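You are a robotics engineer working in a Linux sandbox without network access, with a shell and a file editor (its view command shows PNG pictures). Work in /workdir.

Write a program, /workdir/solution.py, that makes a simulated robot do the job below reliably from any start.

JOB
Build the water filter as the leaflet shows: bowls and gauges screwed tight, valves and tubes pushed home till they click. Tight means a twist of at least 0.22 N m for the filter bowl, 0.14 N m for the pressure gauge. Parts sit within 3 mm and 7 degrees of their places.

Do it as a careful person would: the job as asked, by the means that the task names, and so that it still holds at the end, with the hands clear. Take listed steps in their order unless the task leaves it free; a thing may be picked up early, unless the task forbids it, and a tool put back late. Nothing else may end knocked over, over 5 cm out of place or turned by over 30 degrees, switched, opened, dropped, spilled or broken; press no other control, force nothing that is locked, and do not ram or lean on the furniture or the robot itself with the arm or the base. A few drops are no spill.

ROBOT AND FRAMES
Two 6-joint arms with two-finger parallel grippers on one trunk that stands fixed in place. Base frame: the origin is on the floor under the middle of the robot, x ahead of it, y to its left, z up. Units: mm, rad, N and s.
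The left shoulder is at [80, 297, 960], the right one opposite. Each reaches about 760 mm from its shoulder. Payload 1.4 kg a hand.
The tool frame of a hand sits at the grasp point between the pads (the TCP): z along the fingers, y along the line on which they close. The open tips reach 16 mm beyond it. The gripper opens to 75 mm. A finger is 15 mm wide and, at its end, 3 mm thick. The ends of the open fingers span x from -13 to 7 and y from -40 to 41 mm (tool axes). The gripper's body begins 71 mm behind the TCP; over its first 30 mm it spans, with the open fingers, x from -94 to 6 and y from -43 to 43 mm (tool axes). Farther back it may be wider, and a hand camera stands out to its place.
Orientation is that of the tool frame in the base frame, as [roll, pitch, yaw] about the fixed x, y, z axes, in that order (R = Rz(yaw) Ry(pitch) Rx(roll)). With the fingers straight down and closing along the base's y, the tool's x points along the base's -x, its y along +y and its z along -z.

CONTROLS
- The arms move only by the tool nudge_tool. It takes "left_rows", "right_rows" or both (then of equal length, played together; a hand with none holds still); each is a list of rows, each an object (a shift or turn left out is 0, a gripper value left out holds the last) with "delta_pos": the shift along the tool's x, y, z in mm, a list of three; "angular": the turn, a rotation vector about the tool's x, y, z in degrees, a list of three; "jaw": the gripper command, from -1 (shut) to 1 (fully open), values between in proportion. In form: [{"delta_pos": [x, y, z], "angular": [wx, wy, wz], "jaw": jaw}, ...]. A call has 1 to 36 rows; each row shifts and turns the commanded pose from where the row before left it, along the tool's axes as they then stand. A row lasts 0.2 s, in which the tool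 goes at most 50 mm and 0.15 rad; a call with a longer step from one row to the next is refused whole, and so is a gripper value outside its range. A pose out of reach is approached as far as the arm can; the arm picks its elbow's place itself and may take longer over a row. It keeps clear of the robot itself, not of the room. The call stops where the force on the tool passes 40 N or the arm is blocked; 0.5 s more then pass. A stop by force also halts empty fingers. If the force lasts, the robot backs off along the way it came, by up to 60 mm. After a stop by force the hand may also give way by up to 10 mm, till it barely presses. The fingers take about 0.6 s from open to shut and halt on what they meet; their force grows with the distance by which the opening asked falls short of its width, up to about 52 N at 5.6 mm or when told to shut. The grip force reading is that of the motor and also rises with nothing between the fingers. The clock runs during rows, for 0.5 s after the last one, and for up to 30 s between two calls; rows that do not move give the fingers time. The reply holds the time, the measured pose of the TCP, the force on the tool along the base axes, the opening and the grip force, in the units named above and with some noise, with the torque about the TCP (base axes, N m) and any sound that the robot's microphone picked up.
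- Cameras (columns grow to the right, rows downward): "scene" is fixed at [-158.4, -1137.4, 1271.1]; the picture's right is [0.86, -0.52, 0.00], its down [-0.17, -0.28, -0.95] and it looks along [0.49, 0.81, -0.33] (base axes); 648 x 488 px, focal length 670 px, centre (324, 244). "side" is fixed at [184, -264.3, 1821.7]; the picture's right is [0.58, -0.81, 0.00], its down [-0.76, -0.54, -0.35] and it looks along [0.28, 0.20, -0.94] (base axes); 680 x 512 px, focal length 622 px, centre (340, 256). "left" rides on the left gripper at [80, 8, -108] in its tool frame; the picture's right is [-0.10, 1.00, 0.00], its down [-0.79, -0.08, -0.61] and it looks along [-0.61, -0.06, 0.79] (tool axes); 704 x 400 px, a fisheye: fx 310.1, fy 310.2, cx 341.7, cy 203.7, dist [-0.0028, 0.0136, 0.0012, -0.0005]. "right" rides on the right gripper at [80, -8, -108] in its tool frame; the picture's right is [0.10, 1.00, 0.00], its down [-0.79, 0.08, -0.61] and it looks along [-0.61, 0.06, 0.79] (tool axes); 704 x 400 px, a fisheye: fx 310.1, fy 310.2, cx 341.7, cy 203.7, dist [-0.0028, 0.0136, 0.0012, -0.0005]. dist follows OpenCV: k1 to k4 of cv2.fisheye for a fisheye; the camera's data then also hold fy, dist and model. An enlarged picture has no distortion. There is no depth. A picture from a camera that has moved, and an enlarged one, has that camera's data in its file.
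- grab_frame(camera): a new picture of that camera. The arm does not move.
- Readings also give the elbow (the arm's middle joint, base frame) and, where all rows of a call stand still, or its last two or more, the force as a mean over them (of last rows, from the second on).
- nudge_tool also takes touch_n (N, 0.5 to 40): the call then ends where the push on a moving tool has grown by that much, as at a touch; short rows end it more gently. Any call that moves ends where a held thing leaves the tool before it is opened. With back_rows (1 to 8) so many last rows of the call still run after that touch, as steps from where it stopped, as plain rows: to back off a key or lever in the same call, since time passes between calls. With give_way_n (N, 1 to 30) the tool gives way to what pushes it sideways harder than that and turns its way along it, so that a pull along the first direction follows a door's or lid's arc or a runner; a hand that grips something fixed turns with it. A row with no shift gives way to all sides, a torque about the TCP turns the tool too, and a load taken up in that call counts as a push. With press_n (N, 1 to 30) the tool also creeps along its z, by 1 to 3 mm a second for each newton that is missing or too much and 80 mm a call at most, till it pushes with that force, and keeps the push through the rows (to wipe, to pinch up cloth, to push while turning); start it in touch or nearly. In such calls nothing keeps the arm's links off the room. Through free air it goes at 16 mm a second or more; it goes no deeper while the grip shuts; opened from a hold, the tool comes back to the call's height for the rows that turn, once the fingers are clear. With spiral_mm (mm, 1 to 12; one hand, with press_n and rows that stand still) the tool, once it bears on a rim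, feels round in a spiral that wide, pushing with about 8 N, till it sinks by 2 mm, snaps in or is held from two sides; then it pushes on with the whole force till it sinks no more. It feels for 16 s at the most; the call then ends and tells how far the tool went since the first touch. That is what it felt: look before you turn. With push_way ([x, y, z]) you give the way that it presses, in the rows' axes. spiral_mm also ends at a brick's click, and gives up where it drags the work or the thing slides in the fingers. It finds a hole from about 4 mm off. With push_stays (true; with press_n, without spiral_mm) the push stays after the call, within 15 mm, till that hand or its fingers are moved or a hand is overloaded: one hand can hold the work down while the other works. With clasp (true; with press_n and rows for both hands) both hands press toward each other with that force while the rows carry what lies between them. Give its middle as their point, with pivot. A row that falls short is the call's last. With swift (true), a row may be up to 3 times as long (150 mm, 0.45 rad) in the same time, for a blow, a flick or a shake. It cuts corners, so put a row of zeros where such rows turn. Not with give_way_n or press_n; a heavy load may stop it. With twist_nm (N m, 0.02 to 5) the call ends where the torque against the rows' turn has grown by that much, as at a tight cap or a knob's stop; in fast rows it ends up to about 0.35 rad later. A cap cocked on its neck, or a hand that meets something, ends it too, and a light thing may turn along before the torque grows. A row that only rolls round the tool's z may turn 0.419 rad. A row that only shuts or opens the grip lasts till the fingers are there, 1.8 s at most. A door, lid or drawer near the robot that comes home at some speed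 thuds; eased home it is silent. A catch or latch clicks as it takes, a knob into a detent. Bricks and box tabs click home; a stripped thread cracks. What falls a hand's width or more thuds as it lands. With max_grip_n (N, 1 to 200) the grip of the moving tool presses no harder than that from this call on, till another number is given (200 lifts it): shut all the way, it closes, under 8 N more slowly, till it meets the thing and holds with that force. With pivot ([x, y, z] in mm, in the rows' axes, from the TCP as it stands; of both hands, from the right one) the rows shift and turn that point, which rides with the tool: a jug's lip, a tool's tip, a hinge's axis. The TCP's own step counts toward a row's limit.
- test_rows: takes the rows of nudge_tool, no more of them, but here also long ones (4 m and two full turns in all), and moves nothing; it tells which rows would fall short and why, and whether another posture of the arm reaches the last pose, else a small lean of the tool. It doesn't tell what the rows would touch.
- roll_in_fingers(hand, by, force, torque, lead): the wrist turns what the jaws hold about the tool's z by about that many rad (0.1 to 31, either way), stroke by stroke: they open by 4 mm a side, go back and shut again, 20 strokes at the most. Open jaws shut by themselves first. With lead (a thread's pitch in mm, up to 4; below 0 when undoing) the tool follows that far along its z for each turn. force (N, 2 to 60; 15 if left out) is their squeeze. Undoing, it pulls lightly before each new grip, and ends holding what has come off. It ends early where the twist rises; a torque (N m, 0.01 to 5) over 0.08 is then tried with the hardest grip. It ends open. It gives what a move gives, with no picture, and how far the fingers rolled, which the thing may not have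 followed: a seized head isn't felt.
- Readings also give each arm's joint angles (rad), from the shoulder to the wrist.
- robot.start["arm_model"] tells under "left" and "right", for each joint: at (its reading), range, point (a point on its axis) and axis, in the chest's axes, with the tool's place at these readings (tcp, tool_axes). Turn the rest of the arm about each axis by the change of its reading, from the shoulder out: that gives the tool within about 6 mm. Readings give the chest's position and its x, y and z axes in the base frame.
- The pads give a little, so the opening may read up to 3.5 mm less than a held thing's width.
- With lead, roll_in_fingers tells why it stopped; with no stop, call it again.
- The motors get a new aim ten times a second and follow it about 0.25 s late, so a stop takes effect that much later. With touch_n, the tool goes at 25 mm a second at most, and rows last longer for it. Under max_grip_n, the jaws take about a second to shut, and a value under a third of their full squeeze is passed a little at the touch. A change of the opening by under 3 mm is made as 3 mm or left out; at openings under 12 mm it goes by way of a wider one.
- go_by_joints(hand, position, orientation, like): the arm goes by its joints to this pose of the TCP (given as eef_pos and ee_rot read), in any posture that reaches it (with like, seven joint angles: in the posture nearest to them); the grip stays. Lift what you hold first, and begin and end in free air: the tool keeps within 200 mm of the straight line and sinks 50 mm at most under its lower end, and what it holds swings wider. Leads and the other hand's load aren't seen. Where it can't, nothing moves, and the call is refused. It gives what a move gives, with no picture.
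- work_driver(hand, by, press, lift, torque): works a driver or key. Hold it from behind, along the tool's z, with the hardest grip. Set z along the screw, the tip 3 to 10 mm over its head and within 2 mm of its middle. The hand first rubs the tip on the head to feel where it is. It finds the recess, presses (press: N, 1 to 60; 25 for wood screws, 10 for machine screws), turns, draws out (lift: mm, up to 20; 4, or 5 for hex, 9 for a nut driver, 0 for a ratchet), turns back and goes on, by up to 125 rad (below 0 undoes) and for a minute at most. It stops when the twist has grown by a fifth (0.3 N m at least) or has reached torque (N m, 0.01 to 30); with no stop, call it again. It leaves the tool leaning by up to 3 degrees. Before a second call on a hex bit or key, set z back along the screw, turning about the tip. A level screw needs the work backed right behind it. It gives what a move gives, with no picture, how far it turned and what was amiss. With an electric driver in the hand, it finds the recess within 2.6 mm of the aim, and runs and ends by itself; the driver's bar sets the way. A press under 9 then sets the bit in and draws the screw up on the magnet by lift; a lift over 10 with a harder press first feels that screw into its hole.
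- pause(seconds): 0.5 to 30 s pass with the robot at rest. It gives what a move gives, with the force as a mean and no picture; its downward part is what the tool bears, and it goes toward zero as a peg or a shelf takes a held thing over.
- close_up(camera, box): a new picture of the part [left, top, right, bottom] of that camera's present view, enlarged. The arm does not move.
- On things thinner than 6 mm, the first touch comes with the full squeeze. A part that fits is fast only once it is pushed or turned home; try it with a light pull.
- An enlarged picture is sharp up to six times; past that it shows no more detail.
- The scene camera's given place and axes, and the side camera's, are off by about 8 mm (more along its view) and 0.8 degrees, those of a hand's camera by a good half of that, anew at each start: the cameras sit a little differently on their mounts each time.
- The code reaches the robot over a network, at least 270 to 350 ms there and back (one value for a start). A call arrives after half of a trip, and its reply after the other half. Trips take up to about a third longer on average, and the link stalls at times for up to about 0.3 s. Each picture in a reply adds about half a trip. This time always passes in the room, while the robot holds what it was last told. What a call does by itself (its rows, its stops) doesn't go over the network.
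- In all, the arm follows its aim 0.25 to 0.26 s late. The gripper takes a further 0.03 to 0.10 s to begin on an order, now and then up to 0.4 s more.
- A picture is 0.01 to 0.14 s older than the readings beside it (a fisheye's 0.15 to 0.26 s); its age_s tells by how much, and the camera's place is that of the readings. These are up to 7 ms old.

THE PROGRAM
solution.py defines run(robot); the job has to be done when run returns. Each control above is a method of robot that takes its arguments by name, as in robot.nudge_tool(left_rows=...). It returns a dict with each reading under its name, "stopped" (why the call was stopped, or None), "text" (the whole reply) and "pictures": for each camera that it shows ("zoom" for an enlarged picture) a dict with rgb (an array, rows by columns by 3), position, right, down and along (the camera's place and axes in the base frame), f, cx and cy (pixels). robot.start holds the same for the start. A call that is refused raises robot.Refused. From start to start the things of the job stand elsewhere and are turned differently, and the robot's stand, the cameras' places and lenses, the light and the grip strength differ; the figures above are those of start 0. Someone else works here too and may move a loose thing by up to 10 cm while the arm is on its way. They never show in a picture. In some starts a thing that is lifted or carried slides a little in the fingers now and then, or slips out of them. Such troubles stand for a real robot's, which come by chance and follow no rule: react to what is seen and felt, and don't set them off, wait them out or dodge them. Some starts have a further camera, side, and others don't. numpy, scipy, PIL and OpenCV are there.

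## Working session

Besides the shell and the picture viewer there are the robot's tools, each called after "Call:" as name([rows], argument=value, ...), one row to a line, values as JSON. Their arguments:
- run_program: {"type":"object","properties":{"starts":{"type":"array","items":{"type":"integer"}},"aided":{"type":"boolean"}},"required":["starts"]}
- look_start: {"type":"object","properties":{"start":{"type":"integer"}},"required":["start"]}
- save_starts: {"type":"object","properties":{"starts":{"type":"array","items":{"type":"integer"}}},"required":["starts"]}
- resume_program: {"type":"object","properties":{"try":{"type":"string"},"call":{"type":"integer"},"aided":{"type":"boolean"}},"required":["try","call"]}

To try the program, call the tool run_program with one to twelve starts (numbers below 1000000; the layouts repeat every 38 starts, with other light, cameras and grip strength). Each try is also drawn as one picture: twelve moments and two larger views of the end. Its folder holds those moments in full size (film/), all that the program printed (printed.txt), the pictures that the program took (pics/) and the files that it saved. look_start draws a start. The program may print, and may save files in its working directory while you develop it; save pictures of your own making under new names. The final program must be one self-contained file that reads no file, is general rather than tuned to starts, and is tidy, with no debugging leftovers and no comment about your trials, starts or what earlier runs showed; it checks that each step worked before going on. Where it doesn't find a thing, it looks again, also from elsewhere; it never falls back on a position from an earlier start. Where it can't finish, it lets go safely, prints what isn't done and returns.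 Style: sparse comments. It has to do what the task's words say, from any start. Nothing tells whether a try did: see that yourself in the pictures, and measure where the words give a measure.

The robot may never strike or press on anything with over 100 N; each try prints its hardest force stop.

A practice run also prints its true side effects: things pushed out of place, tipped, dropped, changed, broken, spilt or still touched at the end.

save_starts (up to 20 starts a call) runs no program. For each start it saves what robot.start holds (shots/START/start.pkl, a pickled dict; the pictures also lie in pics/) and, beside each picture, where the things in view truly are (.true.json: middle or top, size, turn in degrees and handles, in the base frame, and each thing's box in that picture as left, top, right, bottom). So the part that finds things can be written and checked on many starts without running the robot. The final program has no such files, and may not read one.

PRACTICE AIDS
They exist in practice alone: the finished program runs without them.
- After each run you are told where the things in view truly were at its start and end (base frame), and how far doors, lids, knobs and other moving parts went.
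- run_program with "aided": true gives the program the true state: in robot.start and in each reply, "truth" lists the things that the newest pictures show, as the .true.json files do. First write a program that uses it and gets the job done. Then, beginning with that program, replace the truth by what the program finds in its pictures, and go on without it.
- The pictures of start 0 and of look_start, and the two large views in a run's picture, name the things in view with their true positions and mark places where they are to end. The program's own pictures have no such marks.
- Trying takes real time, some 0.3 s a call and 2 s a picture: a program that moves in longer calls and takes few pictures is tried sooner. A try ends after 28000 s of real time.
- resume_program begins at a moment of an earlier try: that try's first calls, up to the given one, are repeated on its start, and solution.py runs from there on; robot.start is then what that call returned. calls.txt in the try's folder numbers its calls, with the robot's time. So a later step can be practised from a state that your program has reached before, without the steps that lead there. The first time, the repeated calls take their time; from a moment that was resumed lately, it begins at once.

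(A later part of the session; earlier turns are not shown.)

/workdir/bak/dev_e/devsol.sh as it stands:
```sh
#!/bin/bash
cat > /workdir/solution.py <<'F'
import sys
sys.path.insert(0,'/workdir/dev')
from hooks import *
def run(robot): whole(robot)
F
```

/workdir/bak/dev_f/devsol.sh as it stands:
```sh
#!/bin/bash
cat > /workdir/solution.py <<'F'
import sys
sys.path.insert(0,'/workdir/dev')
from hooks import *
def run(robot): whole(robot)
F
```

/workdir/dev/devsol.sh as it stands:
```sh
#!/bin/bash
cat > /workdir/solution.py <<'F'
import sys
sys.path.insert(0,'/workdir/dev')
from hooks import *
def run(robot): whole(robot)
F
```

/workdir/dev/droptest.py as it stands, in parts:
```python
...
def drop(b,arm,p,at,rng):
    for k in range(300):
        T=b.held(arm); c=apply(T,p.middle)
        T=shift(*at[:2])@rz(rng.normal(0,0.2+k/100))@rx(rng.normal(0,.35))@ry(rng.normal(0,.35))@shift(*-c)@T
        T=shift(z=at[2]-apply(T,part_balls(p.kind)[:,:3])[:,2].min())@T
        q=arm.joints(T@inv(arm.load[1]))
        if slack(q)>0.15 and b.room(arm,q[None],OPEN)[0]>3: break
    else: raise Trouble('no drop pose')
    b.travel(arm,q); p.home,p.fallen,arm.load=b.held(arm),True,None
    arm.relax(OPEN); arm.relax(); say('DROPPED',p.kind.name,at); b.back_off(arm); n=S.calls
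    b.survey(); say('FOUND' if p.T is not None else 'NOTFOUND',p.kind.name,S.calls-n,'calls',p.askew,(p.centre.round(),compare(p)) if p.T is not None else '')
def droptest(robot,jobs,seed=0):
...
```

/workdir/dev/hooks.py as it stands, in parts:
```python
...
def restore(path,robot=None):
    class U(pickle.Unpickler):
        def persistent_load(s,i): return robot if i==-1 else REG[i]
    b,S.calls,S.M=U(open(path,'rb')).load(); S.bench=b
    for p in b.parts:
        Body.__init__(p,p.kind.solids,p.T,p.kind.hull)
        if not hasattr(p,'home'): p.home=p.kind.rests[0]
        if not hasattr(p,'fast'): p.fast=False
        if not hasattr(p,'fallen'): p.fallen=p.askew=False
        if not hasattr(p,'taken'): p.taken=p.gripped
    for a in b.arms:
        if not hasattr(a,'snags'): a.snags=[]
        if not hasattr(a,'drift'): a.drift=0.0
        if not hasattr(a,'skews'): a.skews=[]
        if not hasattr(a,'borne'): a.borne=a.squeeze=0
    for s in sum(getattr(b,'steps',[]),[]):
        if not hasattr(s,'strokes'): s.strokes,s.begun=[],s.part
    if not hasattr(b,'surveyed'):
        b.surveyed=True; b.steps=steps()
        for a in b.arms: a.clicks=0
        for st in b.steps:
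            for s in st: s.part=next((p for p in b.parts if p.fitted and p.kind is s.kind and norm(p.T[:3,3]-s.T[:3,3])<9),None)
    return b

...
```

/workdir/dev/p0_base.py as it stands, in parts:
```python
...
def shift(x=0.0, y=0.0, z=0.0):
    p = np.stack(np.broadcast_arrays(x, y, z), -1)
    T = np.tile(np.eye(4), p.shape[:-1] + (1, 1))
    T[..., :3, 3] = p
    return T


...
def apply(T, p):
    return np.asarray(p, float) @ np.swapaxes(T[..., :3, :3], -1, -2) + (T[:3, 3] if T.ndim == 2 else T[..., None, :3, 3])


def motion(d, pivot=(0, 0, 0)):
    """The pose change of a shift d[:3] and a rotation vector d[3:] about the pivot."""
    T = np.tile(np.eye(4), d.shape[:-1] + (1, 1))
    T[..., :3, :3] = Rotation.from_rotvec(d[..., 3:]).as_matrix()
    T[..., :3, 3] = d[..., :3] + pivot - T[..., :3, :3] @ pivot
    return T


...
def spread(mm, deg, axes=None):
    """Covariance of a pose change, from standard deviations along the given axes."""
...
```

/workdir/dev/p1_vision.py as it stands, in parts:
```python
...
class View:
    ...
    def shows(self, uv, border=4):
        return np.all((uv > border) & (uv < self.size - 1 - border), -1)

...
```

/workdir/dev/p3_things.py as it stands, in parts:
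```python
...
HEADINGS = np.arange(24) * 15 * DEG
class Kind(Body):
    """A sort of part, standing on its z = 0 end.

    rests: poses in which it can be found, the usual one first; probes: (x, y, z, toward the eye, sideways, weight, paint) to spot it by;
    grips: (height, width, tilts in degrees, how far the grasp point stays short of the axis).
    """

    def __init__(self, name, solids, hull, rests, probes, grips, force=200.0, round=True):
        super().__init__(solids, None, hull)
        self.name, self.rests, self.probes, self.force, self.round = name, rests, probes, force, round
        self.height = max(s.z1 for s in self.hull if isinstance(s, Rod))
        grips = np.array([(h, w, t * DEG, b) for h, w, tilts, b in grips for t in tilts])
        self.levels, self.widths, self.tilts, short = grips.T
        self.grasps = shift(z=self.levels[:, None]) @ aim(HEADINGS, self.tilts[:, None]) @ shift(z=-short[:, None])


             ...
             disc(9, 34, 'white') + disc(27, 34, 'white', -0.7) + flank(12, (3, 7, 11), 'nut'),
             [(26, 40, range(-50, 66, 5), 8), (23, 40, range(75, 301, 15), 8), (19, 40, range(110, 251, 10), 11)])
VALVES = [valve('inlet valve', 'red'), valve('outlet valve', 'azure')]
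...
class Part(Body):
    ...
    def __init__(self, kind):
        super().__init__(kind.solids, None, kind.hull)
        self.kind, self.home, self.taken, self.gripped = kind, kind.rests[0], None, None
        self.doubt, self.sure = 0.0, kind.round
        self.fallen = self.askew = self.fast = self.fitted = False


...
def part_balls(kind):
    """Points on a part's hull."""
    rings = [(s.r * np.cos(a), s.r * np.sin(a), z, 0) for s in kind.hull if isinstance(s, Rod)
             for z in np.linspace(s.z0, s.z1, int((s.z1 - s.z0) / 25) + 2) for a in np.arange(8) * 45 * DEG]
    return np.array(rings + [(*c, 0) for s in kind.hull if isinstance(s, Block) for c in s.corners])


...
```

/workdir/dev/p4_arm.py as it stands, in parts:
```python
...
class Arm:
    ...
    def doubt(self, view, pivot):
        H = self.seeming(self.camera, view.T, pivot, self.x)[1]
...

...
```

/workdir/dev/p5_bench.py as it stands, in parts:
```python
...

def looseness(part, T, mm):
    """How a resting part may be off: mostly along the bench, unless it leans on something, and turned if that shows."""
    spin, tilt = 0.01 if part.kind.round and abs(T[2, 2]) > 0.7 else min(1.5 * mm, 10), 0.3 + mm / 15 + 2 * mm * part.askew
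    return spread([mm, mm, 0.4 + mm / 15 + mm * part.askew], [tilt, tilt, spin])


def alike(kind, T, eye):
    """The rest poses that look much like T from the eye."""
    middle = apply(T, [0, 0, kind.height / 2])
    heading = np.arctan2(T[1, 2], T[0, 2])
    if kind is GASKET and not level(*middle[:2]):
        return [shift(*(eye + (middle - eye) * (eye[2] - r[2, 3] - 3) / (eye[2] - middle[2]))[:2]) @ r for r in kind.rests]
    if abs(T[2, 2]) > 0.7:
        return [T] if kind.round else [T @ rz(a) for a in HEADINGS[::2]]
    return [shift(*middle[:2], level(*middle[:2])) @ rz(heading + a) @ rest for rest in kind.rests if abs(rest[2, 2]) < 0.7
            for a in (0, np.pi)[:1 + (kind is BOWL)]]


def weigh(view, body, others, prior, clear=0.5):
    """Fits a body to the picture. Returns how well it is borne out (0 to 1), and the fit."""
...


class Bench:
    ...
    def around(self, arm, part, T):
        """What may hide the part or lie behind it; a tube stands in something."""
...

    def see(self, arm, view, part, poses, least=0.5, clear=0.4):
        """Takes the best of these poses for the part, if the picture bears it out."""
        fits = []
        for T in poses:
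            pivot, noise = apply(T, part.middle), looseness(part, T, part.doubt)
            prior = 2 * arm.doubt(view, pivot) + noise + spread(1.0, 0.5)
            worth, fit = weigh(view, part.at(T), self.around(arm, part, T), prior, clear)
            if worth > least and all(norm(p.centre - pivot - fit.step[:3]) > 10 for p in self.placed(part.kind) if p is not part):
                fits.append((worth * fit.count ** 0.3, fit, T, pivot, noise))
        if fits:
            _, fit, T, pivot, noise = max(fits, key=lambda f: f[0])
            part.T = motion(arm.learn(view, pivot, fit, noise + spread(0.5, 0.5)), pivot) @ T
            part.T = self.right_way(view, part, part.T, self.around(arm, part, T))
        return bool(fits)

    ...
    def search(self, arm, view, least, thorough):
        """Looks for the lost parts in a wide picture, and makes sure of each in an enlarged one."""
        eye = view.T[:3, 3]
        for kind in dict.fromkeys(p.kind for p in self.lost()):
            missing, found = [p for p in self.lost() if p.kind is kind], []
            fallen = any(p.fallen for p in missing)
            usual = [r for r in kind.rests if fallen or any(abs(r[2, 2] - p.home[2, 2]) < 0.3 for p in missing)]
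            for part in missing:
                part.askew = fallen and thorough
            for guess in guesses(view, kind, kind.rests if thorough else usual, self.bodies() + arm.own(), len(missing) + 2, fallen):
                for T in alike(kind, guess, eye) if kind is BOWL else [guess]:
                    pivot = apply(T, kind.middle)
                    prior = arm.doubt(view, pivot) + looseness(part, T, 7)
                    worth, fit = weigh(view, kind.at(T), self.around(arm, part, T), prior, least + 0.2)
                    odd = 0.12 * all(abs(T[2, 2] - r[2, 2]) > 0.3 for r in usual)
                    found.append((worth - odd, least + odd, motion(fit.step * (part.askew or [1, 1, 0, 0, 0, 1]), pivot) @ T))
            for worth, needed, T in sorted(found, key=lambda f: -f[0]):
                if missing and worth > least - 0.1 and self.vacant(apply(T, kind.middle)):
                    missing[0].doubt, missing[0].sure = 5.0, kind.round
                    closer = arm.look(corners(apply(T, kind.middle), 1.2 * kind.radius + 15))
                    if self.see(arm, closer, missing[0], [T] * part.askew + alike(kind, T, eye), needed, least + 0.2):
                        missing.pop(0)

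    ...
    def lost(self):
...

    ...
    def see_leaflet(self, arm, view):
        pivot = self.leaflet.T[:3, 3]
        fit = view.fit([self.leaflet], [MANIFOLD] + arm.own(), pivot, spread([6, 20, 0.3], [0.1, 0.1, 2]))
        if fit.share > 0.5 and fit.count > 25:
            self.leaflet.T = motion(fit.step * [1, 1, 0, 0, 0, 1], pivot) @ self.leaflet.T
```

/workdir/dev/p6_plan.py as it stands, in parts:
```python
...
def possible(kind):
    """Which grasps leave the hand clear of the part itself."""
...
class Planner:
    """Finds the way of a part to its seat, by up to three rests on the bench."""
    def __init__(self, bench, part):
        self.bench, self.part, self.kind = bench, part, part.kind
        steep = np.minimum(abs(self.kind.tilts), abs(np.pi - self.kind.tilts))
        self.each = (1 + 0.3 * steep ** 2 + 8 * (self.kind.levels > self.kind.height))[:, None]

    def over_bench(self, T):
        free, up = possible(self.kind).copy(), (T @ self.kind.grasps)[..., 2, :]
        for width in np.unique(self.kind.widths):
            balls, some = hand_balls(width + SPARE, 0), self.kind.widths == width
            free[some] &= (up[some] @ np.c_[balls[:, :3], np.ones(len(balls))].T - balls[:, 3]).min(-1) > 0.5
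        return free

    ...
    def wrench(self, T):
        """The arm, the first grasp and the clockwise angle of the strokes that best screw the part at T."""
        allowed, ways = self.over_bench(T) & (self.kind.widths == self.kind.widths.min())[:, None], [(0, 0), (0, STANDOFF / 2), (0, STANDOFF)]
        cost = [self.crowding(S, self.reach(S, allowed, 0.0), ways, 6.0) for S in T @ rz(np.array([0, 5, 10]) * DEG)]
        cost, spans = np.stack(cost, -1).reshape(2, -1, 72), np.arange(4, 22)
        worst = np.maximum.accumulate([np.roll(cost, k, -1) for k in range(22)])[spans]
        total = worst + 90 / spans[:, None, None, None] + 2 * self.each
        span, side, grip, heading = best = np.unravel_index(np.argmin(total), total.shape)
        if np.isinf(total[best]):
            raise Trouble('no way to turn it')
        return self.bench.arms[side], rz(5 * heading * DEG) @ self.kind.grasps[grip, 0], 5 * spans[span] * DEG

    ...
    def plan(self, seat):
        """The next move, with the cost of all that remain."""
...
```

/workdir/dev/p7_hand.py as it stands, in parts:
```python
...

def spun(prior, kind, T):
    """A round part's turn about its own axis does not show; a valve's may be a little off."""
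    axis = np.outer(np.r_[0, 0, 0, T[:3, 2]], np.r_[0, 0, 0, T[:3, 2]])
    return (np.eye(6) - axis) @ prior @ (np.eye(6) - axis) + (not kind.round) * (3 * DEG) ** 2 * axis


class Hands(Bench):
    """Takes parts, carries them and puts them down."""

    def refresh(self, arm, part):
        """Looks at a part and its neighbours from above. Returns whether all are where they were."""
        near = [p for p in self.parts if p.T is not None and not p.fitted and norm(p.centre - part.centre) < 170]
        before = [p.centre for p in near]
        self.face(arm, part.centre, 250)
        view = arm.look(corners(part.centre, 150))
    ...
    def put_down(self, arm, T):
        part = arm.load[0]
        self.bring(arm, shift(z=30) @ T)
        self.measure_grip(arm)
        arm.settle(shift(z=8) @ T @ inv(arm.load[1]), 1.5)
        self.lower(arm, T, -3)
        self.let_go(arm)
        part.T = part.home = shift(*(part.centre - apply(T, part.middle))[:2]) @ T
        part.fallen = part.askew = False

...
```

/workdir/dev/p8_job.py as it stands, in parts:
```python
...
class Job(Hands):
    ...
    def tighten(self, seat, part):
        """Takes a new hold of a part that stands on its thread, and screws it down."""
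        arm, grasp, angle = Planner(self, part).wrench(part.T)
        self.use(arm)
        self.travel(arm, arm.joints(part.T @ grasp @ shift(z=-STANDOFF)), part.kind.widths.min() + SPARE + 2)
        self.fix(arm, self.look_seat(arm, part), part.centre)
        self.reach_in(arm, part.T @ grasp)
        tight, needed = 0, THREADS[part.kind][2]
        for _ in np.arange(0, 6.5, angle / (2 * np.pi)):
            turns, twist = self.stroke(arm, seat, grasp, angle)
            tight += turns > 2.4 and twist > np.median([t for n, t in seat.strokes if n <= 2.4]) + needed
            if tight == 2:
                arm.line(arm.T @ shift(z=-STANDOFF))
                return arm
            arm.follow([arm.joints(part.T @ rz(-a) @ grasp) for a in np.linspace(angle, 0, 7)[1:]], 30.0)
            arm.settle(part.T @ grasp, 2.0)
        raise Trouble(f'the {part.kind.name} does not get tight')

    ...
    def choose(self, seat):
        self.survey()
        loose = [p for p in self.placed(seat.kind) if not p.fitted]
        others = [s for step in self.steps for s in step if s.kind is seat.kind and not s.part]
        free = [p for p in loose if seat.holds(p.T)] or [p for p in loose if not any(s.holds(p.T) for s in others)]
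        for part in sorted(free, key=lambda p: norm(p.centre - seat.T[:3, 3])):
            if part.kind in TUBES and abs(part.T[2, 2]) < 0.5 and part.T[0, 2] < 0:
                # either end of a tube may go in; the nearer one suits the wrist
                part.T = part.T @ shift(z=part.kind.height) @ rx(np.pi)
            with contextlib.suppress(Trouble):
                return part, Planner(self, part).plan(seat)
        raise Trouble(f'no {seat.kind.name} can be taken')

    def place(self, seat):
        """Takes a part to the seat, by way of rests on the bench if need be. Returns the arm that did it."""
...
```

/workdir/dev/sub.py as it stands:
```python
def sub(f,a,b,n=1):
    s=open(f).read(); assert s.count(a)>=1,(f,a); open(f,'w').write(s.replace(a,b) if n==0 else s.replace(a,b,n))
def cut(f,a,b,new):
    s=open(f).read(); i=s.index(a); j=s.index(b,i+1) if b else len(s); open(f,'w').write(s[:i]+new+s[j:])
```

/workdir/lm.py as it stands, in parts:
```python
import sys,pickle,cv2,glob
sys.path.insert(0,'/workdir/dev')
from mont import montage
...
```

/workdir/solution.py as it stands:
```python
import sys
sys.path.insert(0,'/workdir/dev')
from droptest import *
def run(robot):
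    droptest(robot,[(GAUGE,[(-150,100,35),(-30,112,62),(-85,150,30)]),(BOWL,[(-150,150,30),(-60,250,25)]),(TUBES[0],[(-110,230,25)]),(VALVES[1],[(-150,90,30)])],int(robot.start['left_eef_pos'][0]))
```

```bash
cd /workdir/dev; mkdir -p ../bak/dev_g; cp p[0-8]_*.py hooks.py ../bak/dev_g/
cat > /tmp/e.py <<'F'
import sys; sys.path.insert(0,'/workdir/dev')
from sub import *
f='p5_bench.py'
cut(f,'def looseness(','def alike(','''def looseness(part, T, mm):
    """How a resting part may be off: mostly along the bench, and turned if that shows."""
    spin, tilt = 0.01 if part.kind.round and abs(T[2, 2]) > 0.7 else min(1.5 * mm, 10), 0.3 + mm / 15
    return spread([mm, mm, 0.4 + mm / 15], [tilt, tilt, spin])


def spun(prior, kind, T):
    """A round part's turn about its own axis does not show; a valve's may be a little off."""
    axis = np.outer(np.r_[0, 0, 0, T[:3, 2]], np.r_[0, 0, 0, T[:3, 2]])
    return (np.eye(6) - axis) @ prior @ (np.eye(6) - axis) + (not kind.round) * (3 * DEG) ** 2 * axis


''')
cut('p7_hand.py','def spun(','class Hands','')
sub(f,'''        """Takes the best of these poses for the part, if the picture bears it out."""
        fits = []
        for T in poses:
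            pivot, noise = apply(T, part.middle), looseness(part, T, part.doubt)
            prior = 2 * arm.doubt(view, pivot) + noise + spread(1.0, 0.5)
            worth, fit = weigh(view, part.at(T), self.around(arm, part, T), prior, clear)
''','''        """Takes the best of these poses for the part, if the picture bears it out. A fallen part may lean on something."""
        fits = []
        for T, leaning in itertools.product(poses, range(1 + part.fallen)):
            pivot = apply(T, part.middle)
            noise = spun(spread(2 * part.doubt, 2 * part.doubt), part.kind, T) if leaning else looseness(part, T, part.doubt)
            prior = 2 * arm.doubt(view, pivot) + noise + spread(1.0, 0.5)
            worth, fit = weigh(view, part.at(T), self.around(arm, part, T), prior, clear)
            worth -= 0.08 * leaning
''')
sub(f,'''            fallen = any(p.fallen for p in missing)
''','''            part = max(missing, key=lambda p: p.fallen)
            fallen = part.fallen
''')
sub(f,'''            for part in missing:
                part.askew = fallen and thorough
''','')
sub(f,"motion(fit.step * (part.askew or [1, 1, 0, 0, 0, 1]), pivot)","motion(fit.step * [1, 1, 0, 0, 0, 1], pivot)")
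sub(f,"[T] * part.askew + alike(kind, T, eye)","alike(kind, T, eye)")
sub('p3_things.py','self.fallen = self.askew = self.fast','self.fallen = self.fast')
sub('p7_hand.py','part.fallen = part.askew = False','part.fallen = False')
sub('droptest.py',"'calls',p.askew,","'calls',")
sub('hooks.py',"p.fallen=p.askew=False","p.fallen=False")
# 3
sub('p6_plan.py','''        free, up = possible(self.kind).copy(), (T @ self.kind.grasps)[..., 2, :]
''','''        sunk = min(apply(T, part_balls(self.kind)[:, :3])[:, 2].min(), 0)
        free, up = possible(self.kind).copy(), (shift(z=-sunk) @ T @ self.kind.grasps)[..., 2, :]
''')
F
python3 /tmp/e.py; sed -n '/def search/,/def review/p' p5_bench.py; cat pl10.py; cat pl6.py
```

```text
    def search(self, arm, view, least, thorough):
        """Looks for the lost parts in a wide picture, and makes sure of each in an enlarged one."""
        eye = view.T[:3, 3]
        for kind in dict.fromkeys(p.kind for p in self.lost()):
            missing, found = [p for p in self.lost() if p.kind is kind], []
            part = max(missing, key=lambda p: p.fallen)
            fallen = part.fallen
            usual = [r for r in kind.rests if fallen or any(abs(r[2, 2] - p.home[2, 2]) < 0.3 for p in missing)]
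            for guess in guesses(view, kind, kind.rests if thorough else usual, self.bodies() + arm.own(), len(missing) + 2, fallen):
                for T in alike(kind, guess, eye) if kind is BOWL else [guess]:
                    pivot = apply(T, kind.middle)
                    prior = arm.doubt(view, pivot) + looseness(part, T, 7)
                    worth, fit = weigh(view, kind.at(T), self.around(arm, part, T), prior, least + 0.2)
                    odd = 0.12 * all(abs(T[2, 2] - r[2, 2]) > 0.3 for r in usual)
                    found.append((worth - odd, least + odd, motion(fit.step * [1, 1, 0, 0, 0, 1], pivot) @ T))
            for worth, needed, T in sorted(found, key=lambda f: -f[0]):
                if missing and worth > least - 0.1 and self.vacant(apply(T, kind.middle)):
                    missing[0].doubt, missing[0].sure = 5.0, kind.round
                    closer = arm.look(corners(apply(T, kind.middle), 1.2 * kind.radius + 15))
                    if self.see(arm, closer, missing[0], alike(kind, T, eye), needed, least + 0.2):
                        missing.pop(0)

    def review(self, arm, view):
from hooks import *
import multiprocessing,hooks
hooks.S.out=open('/dev/null','w')
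state,name,ri=sys.argv[1],sys.argv[2],int(sys.argv[3])
def one(a):
    x,y,yaw=a
    b=restore(state); seat=next(s for st in b.steps for s in st if not s.part and name in s.kind.name)
    ps=[p for p in b.parts if p.kind is seat.kind and not p.fitted]; p=ps[0]
    for q in b.parts:
        if not q.fitted and q is not p: q.T=shift(0,2000)
    p.T=shift(x,y,level(x,y))@rz(yaw*DEG)@p.kind.rests[ri]
    if min(bd.gap(apply(p.T,part_balls(p.kind)[:,:3])).min() for bd in b.bodies(p))<-2.5: return ' -'
    if p.kind in TUBES and p.T[0,2]<0 and ri: p.T=p.T@shift(z=75)@rx(np.pi)
    try: return '%2.0f'%min(Planner(b,p).plan(seat).cost,99)
    except Trouble: return ' X'
xs=eval(sys.argv[4]); ys=eval(sys.argv[5]); yaws=eval(sys.argv[6])
with multiprocessing.Pool(2) as P:
    for y in ys:
        r=P.map(one,[(x,y,w) for x in xs for w in yaws]); n=len(yaws)
        print(f'y {y:5d}',' | '.join(f'x{x}: '+' '.join(r[i*n:i*n+n]) for i,x in enumerate(xs)),flush=True)
from pl1 import *
import multiprocessing,hooks
def plan_all(b,tag,verbose=False):
    out=[]
    for seat in sum(steps(),[]):
        ps=sorted((p for p in b.parts if p.kind is seat.kind and not p.fitted),key=lambda p:norm(p.centre-seat.T[:3,3]))
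        if not ps: p=Part(seat.kind); p.T=seat.T; p.fitted=True; b.parts.append(p); continue
        for p in ps:
            t=time.time(); T0=p.T; line=f'{tag} {seat.kind.name[:12]:12s} {p.centre[:2].round()} yaw {np.arctan2(p.T[1,2],p.T[0,2])/DEG:.0f}'; c=None; n=0
            try:
                for n in range(1,5):
                    m=Planner(b,p).plan(seat); c=c or m.cost
                    line+=f' | c{m.cost:.0f} {m.arm.name[0]} h{p.kind.levels[m.grip]:.0f} t{p.kind.tilts[m.grip]/DEG:.0f} {m.heading/DEG:.0f} '+('' if m.last else f'{m.goal[:2,3].round()}{"L" if abs(m.goal[2,2])<.5 else ""}')
                    if m.last: break
                    p.T=m.goal
                if p.kind in (BOWL,GAUGE):
                    p.T=shift(z=seat.free)@seat.T; a,g,s=Planner(b,p).wrench(p.T); line+=f' W {a.name[0]} t{np.arccos(-g[2,2])/DEG:.0f} x{s/DEG:.0f}'
                break
            except Trouble as e: line+=' FAIL'; c=99; p.T=T0
        out.append((c,n,seat.kind.name,line+f' {time.time()-t:.1f}s')); p.T=seat.T; p.fitted=True
    return out
def real(n): return plan_all(layout(n),f'L{n}')
if __name__=='__main__':
    hooks.S.out=open('/dev/null','w')
    res=sum(multiprocessing.Pool(2).map(real,range(12)),[])
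    for c,n,k,l in res:
        if c>float(sys.argv[1]) or len(sys.argv)>2 and sys.argv[2] in k: print(l)
    print('moves',sum(r[1] for r in res)/12)
```

```bash
cd /workdir/dev
cat > /tmp/e.py <<'F'
import sys; sys.path.insert(0,'/workdir/dev')
from sub import *
f='p5_bench.py'
sub(f,'''            missing, found = [p for p in self.lost() if p.kind is kind], []
            part = max(missing, key=lambda p: p.fallen)
            fallen = part.fallen
''','''            missing, found = sorted((p for p in self.lost() if p.kind is kind), key=lambda p: not p.fallen), []
            part, fallen = missing[0], missing[0].fallen
''')
f='p3_things.py'
sub(f,'''    grips: (height, width, tilts in degrees, how far the grasp point stays short of the axis).
''','''    grips: (height, width, tilts in degrees, how far the grasp point stays short of the axis), the first being the one to turn it by;
    ends: whether it may also be taken by its two ends.
''')
sub(f,"grips, force=200.0, round=True):","grips, force=200.0, round=True, ends=False):")
sub(f,'''        grips = np.array([(h, w, t * DEG, b) for h, w, tilts, b in grips for t in tilts])
        self.levels, self.widths, self.tilts, short = grips.T
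        self.grasps = shift(z=self.levels[:, None]) @ aim(HEADINGS, self.tilts[:, None]) @ shift(z=-short[:, None])
''','''        grips = [(h, w, t * DEG, 0, b) for h, w, tilts, b in grips for t in tilts]
        grips += [(self.height / 2, self.height, 90 * DEG, spin * DEG, 8) for spin in (90, -90) if ends]
        self.levels, self.widths, self.tilts, self.spins, short = np.array(grips).T
        self.grasps = shift(z=self.levels[:, None]) @ aim(HEADINGS, self.tilts[:, None], self.spins[:, None]) @ shift(z=-short[:, None])
''')
sub(f,"(19, 40, range(110, 251, 10), 11)])","(19, 40, range(110, 251, 10), 11)], ends=True)")
f='p6_plan.py'
sub(f,"8 * (self.kind.levels > self.kind.height))","8 * (self.kind.levels > self.kind.height) + 3 * abs(self.kind.spins))")
sub(f,"self.kind.widths == self.kind.widths.min()","self.kind.widths == self.kind.widths[0]")
sub('p8_job.py',"part.kind.widths.min()","part.kind.widths[0]",0)
sub('p8_job.py','''                return part, Planner(self, part).plan(seat)
        raise''','''                return part, Planner(self, part).plan(seat)
        for part in free:
            part.home, part.T, part.fallen = part.T, None, True
        raise''')
F
python3 /tmp/e.py; grep -n "widths.min" p[0-8]_*.py; export OMP_NUM_THREADS=1; ls /workdir/runs/059_start121/state0708.pkl; time python3 pl10.py /workdir/runs/059_start121/state0708.pkl "gauge" 1 "(-160,-76,-90,76,120)" "(0,100,-150,250)" "(0,45,90,135,180,270)"
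```

```text
p7_hand.py:111:        arm.relax(min(max(arm.gap, part.kind.widths.min()) + SPARE, OPEN))
/workdir/runs/059_start121/state0708.pkl
y     0 x-160: 10 10  -  6  8  - | x-76:  7  - 12 10  6 12 | x-90:  7  7  6  5  6  6 | x76:  -  -  X  -  X  X | x120:  -  -  -  -  -  -
y   100 x-160: 10 12  -  6  9  - | x-76:  7  - 12  8  6 12 | x-90:  7  7  7  5  6  8 | x76:  -  -  X  -  -  X | x120:  -  -  -  -  -  -
y  -150 x-160:  8 12  5  7  9  5 | x-76:  7  - 13 10  6 13 | x-90:  7  7  6  7  6  6 | x76:  8  -  X  - 10  X | x120:  -  -  -  -  -  -
y   250 x-160:  7  3  3  6  9  3 | x-76:  7  4  3  6  6  5 | x-90:  7  4  3  6  6  4 | x76:  7  8  5  6  6  8 | x120:  7 10 12  6  6  9
real	1m10.779s
user	1m55.690s
sys	0m5.231s
```

```bash
cd /workdir/dev; export OMP_NUM_THREADS=1; time python3 pl6.py 12.5; bash devsol.sh; cat ../solution.py
```

```text
L9 outlet valve [-85. -77.] yaw 97 | c14 l h42 t-45 300 [-220.   70.] | c3 r h42 t20 330  6.0s
L11 outlet valve [ -19. -267.] yaw -76 | c13 r h42 t-55 300 [-180. -430.] | c3 r h42 t25 45  13.7s
moves 19.333333333333332
import sys
sys.path.insert(0,'/workdir/dev')
from hooks import *
def run(robot): whole(robot)
real	2m7.980s
user	3m24.959s
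sys	0m2.759s
```

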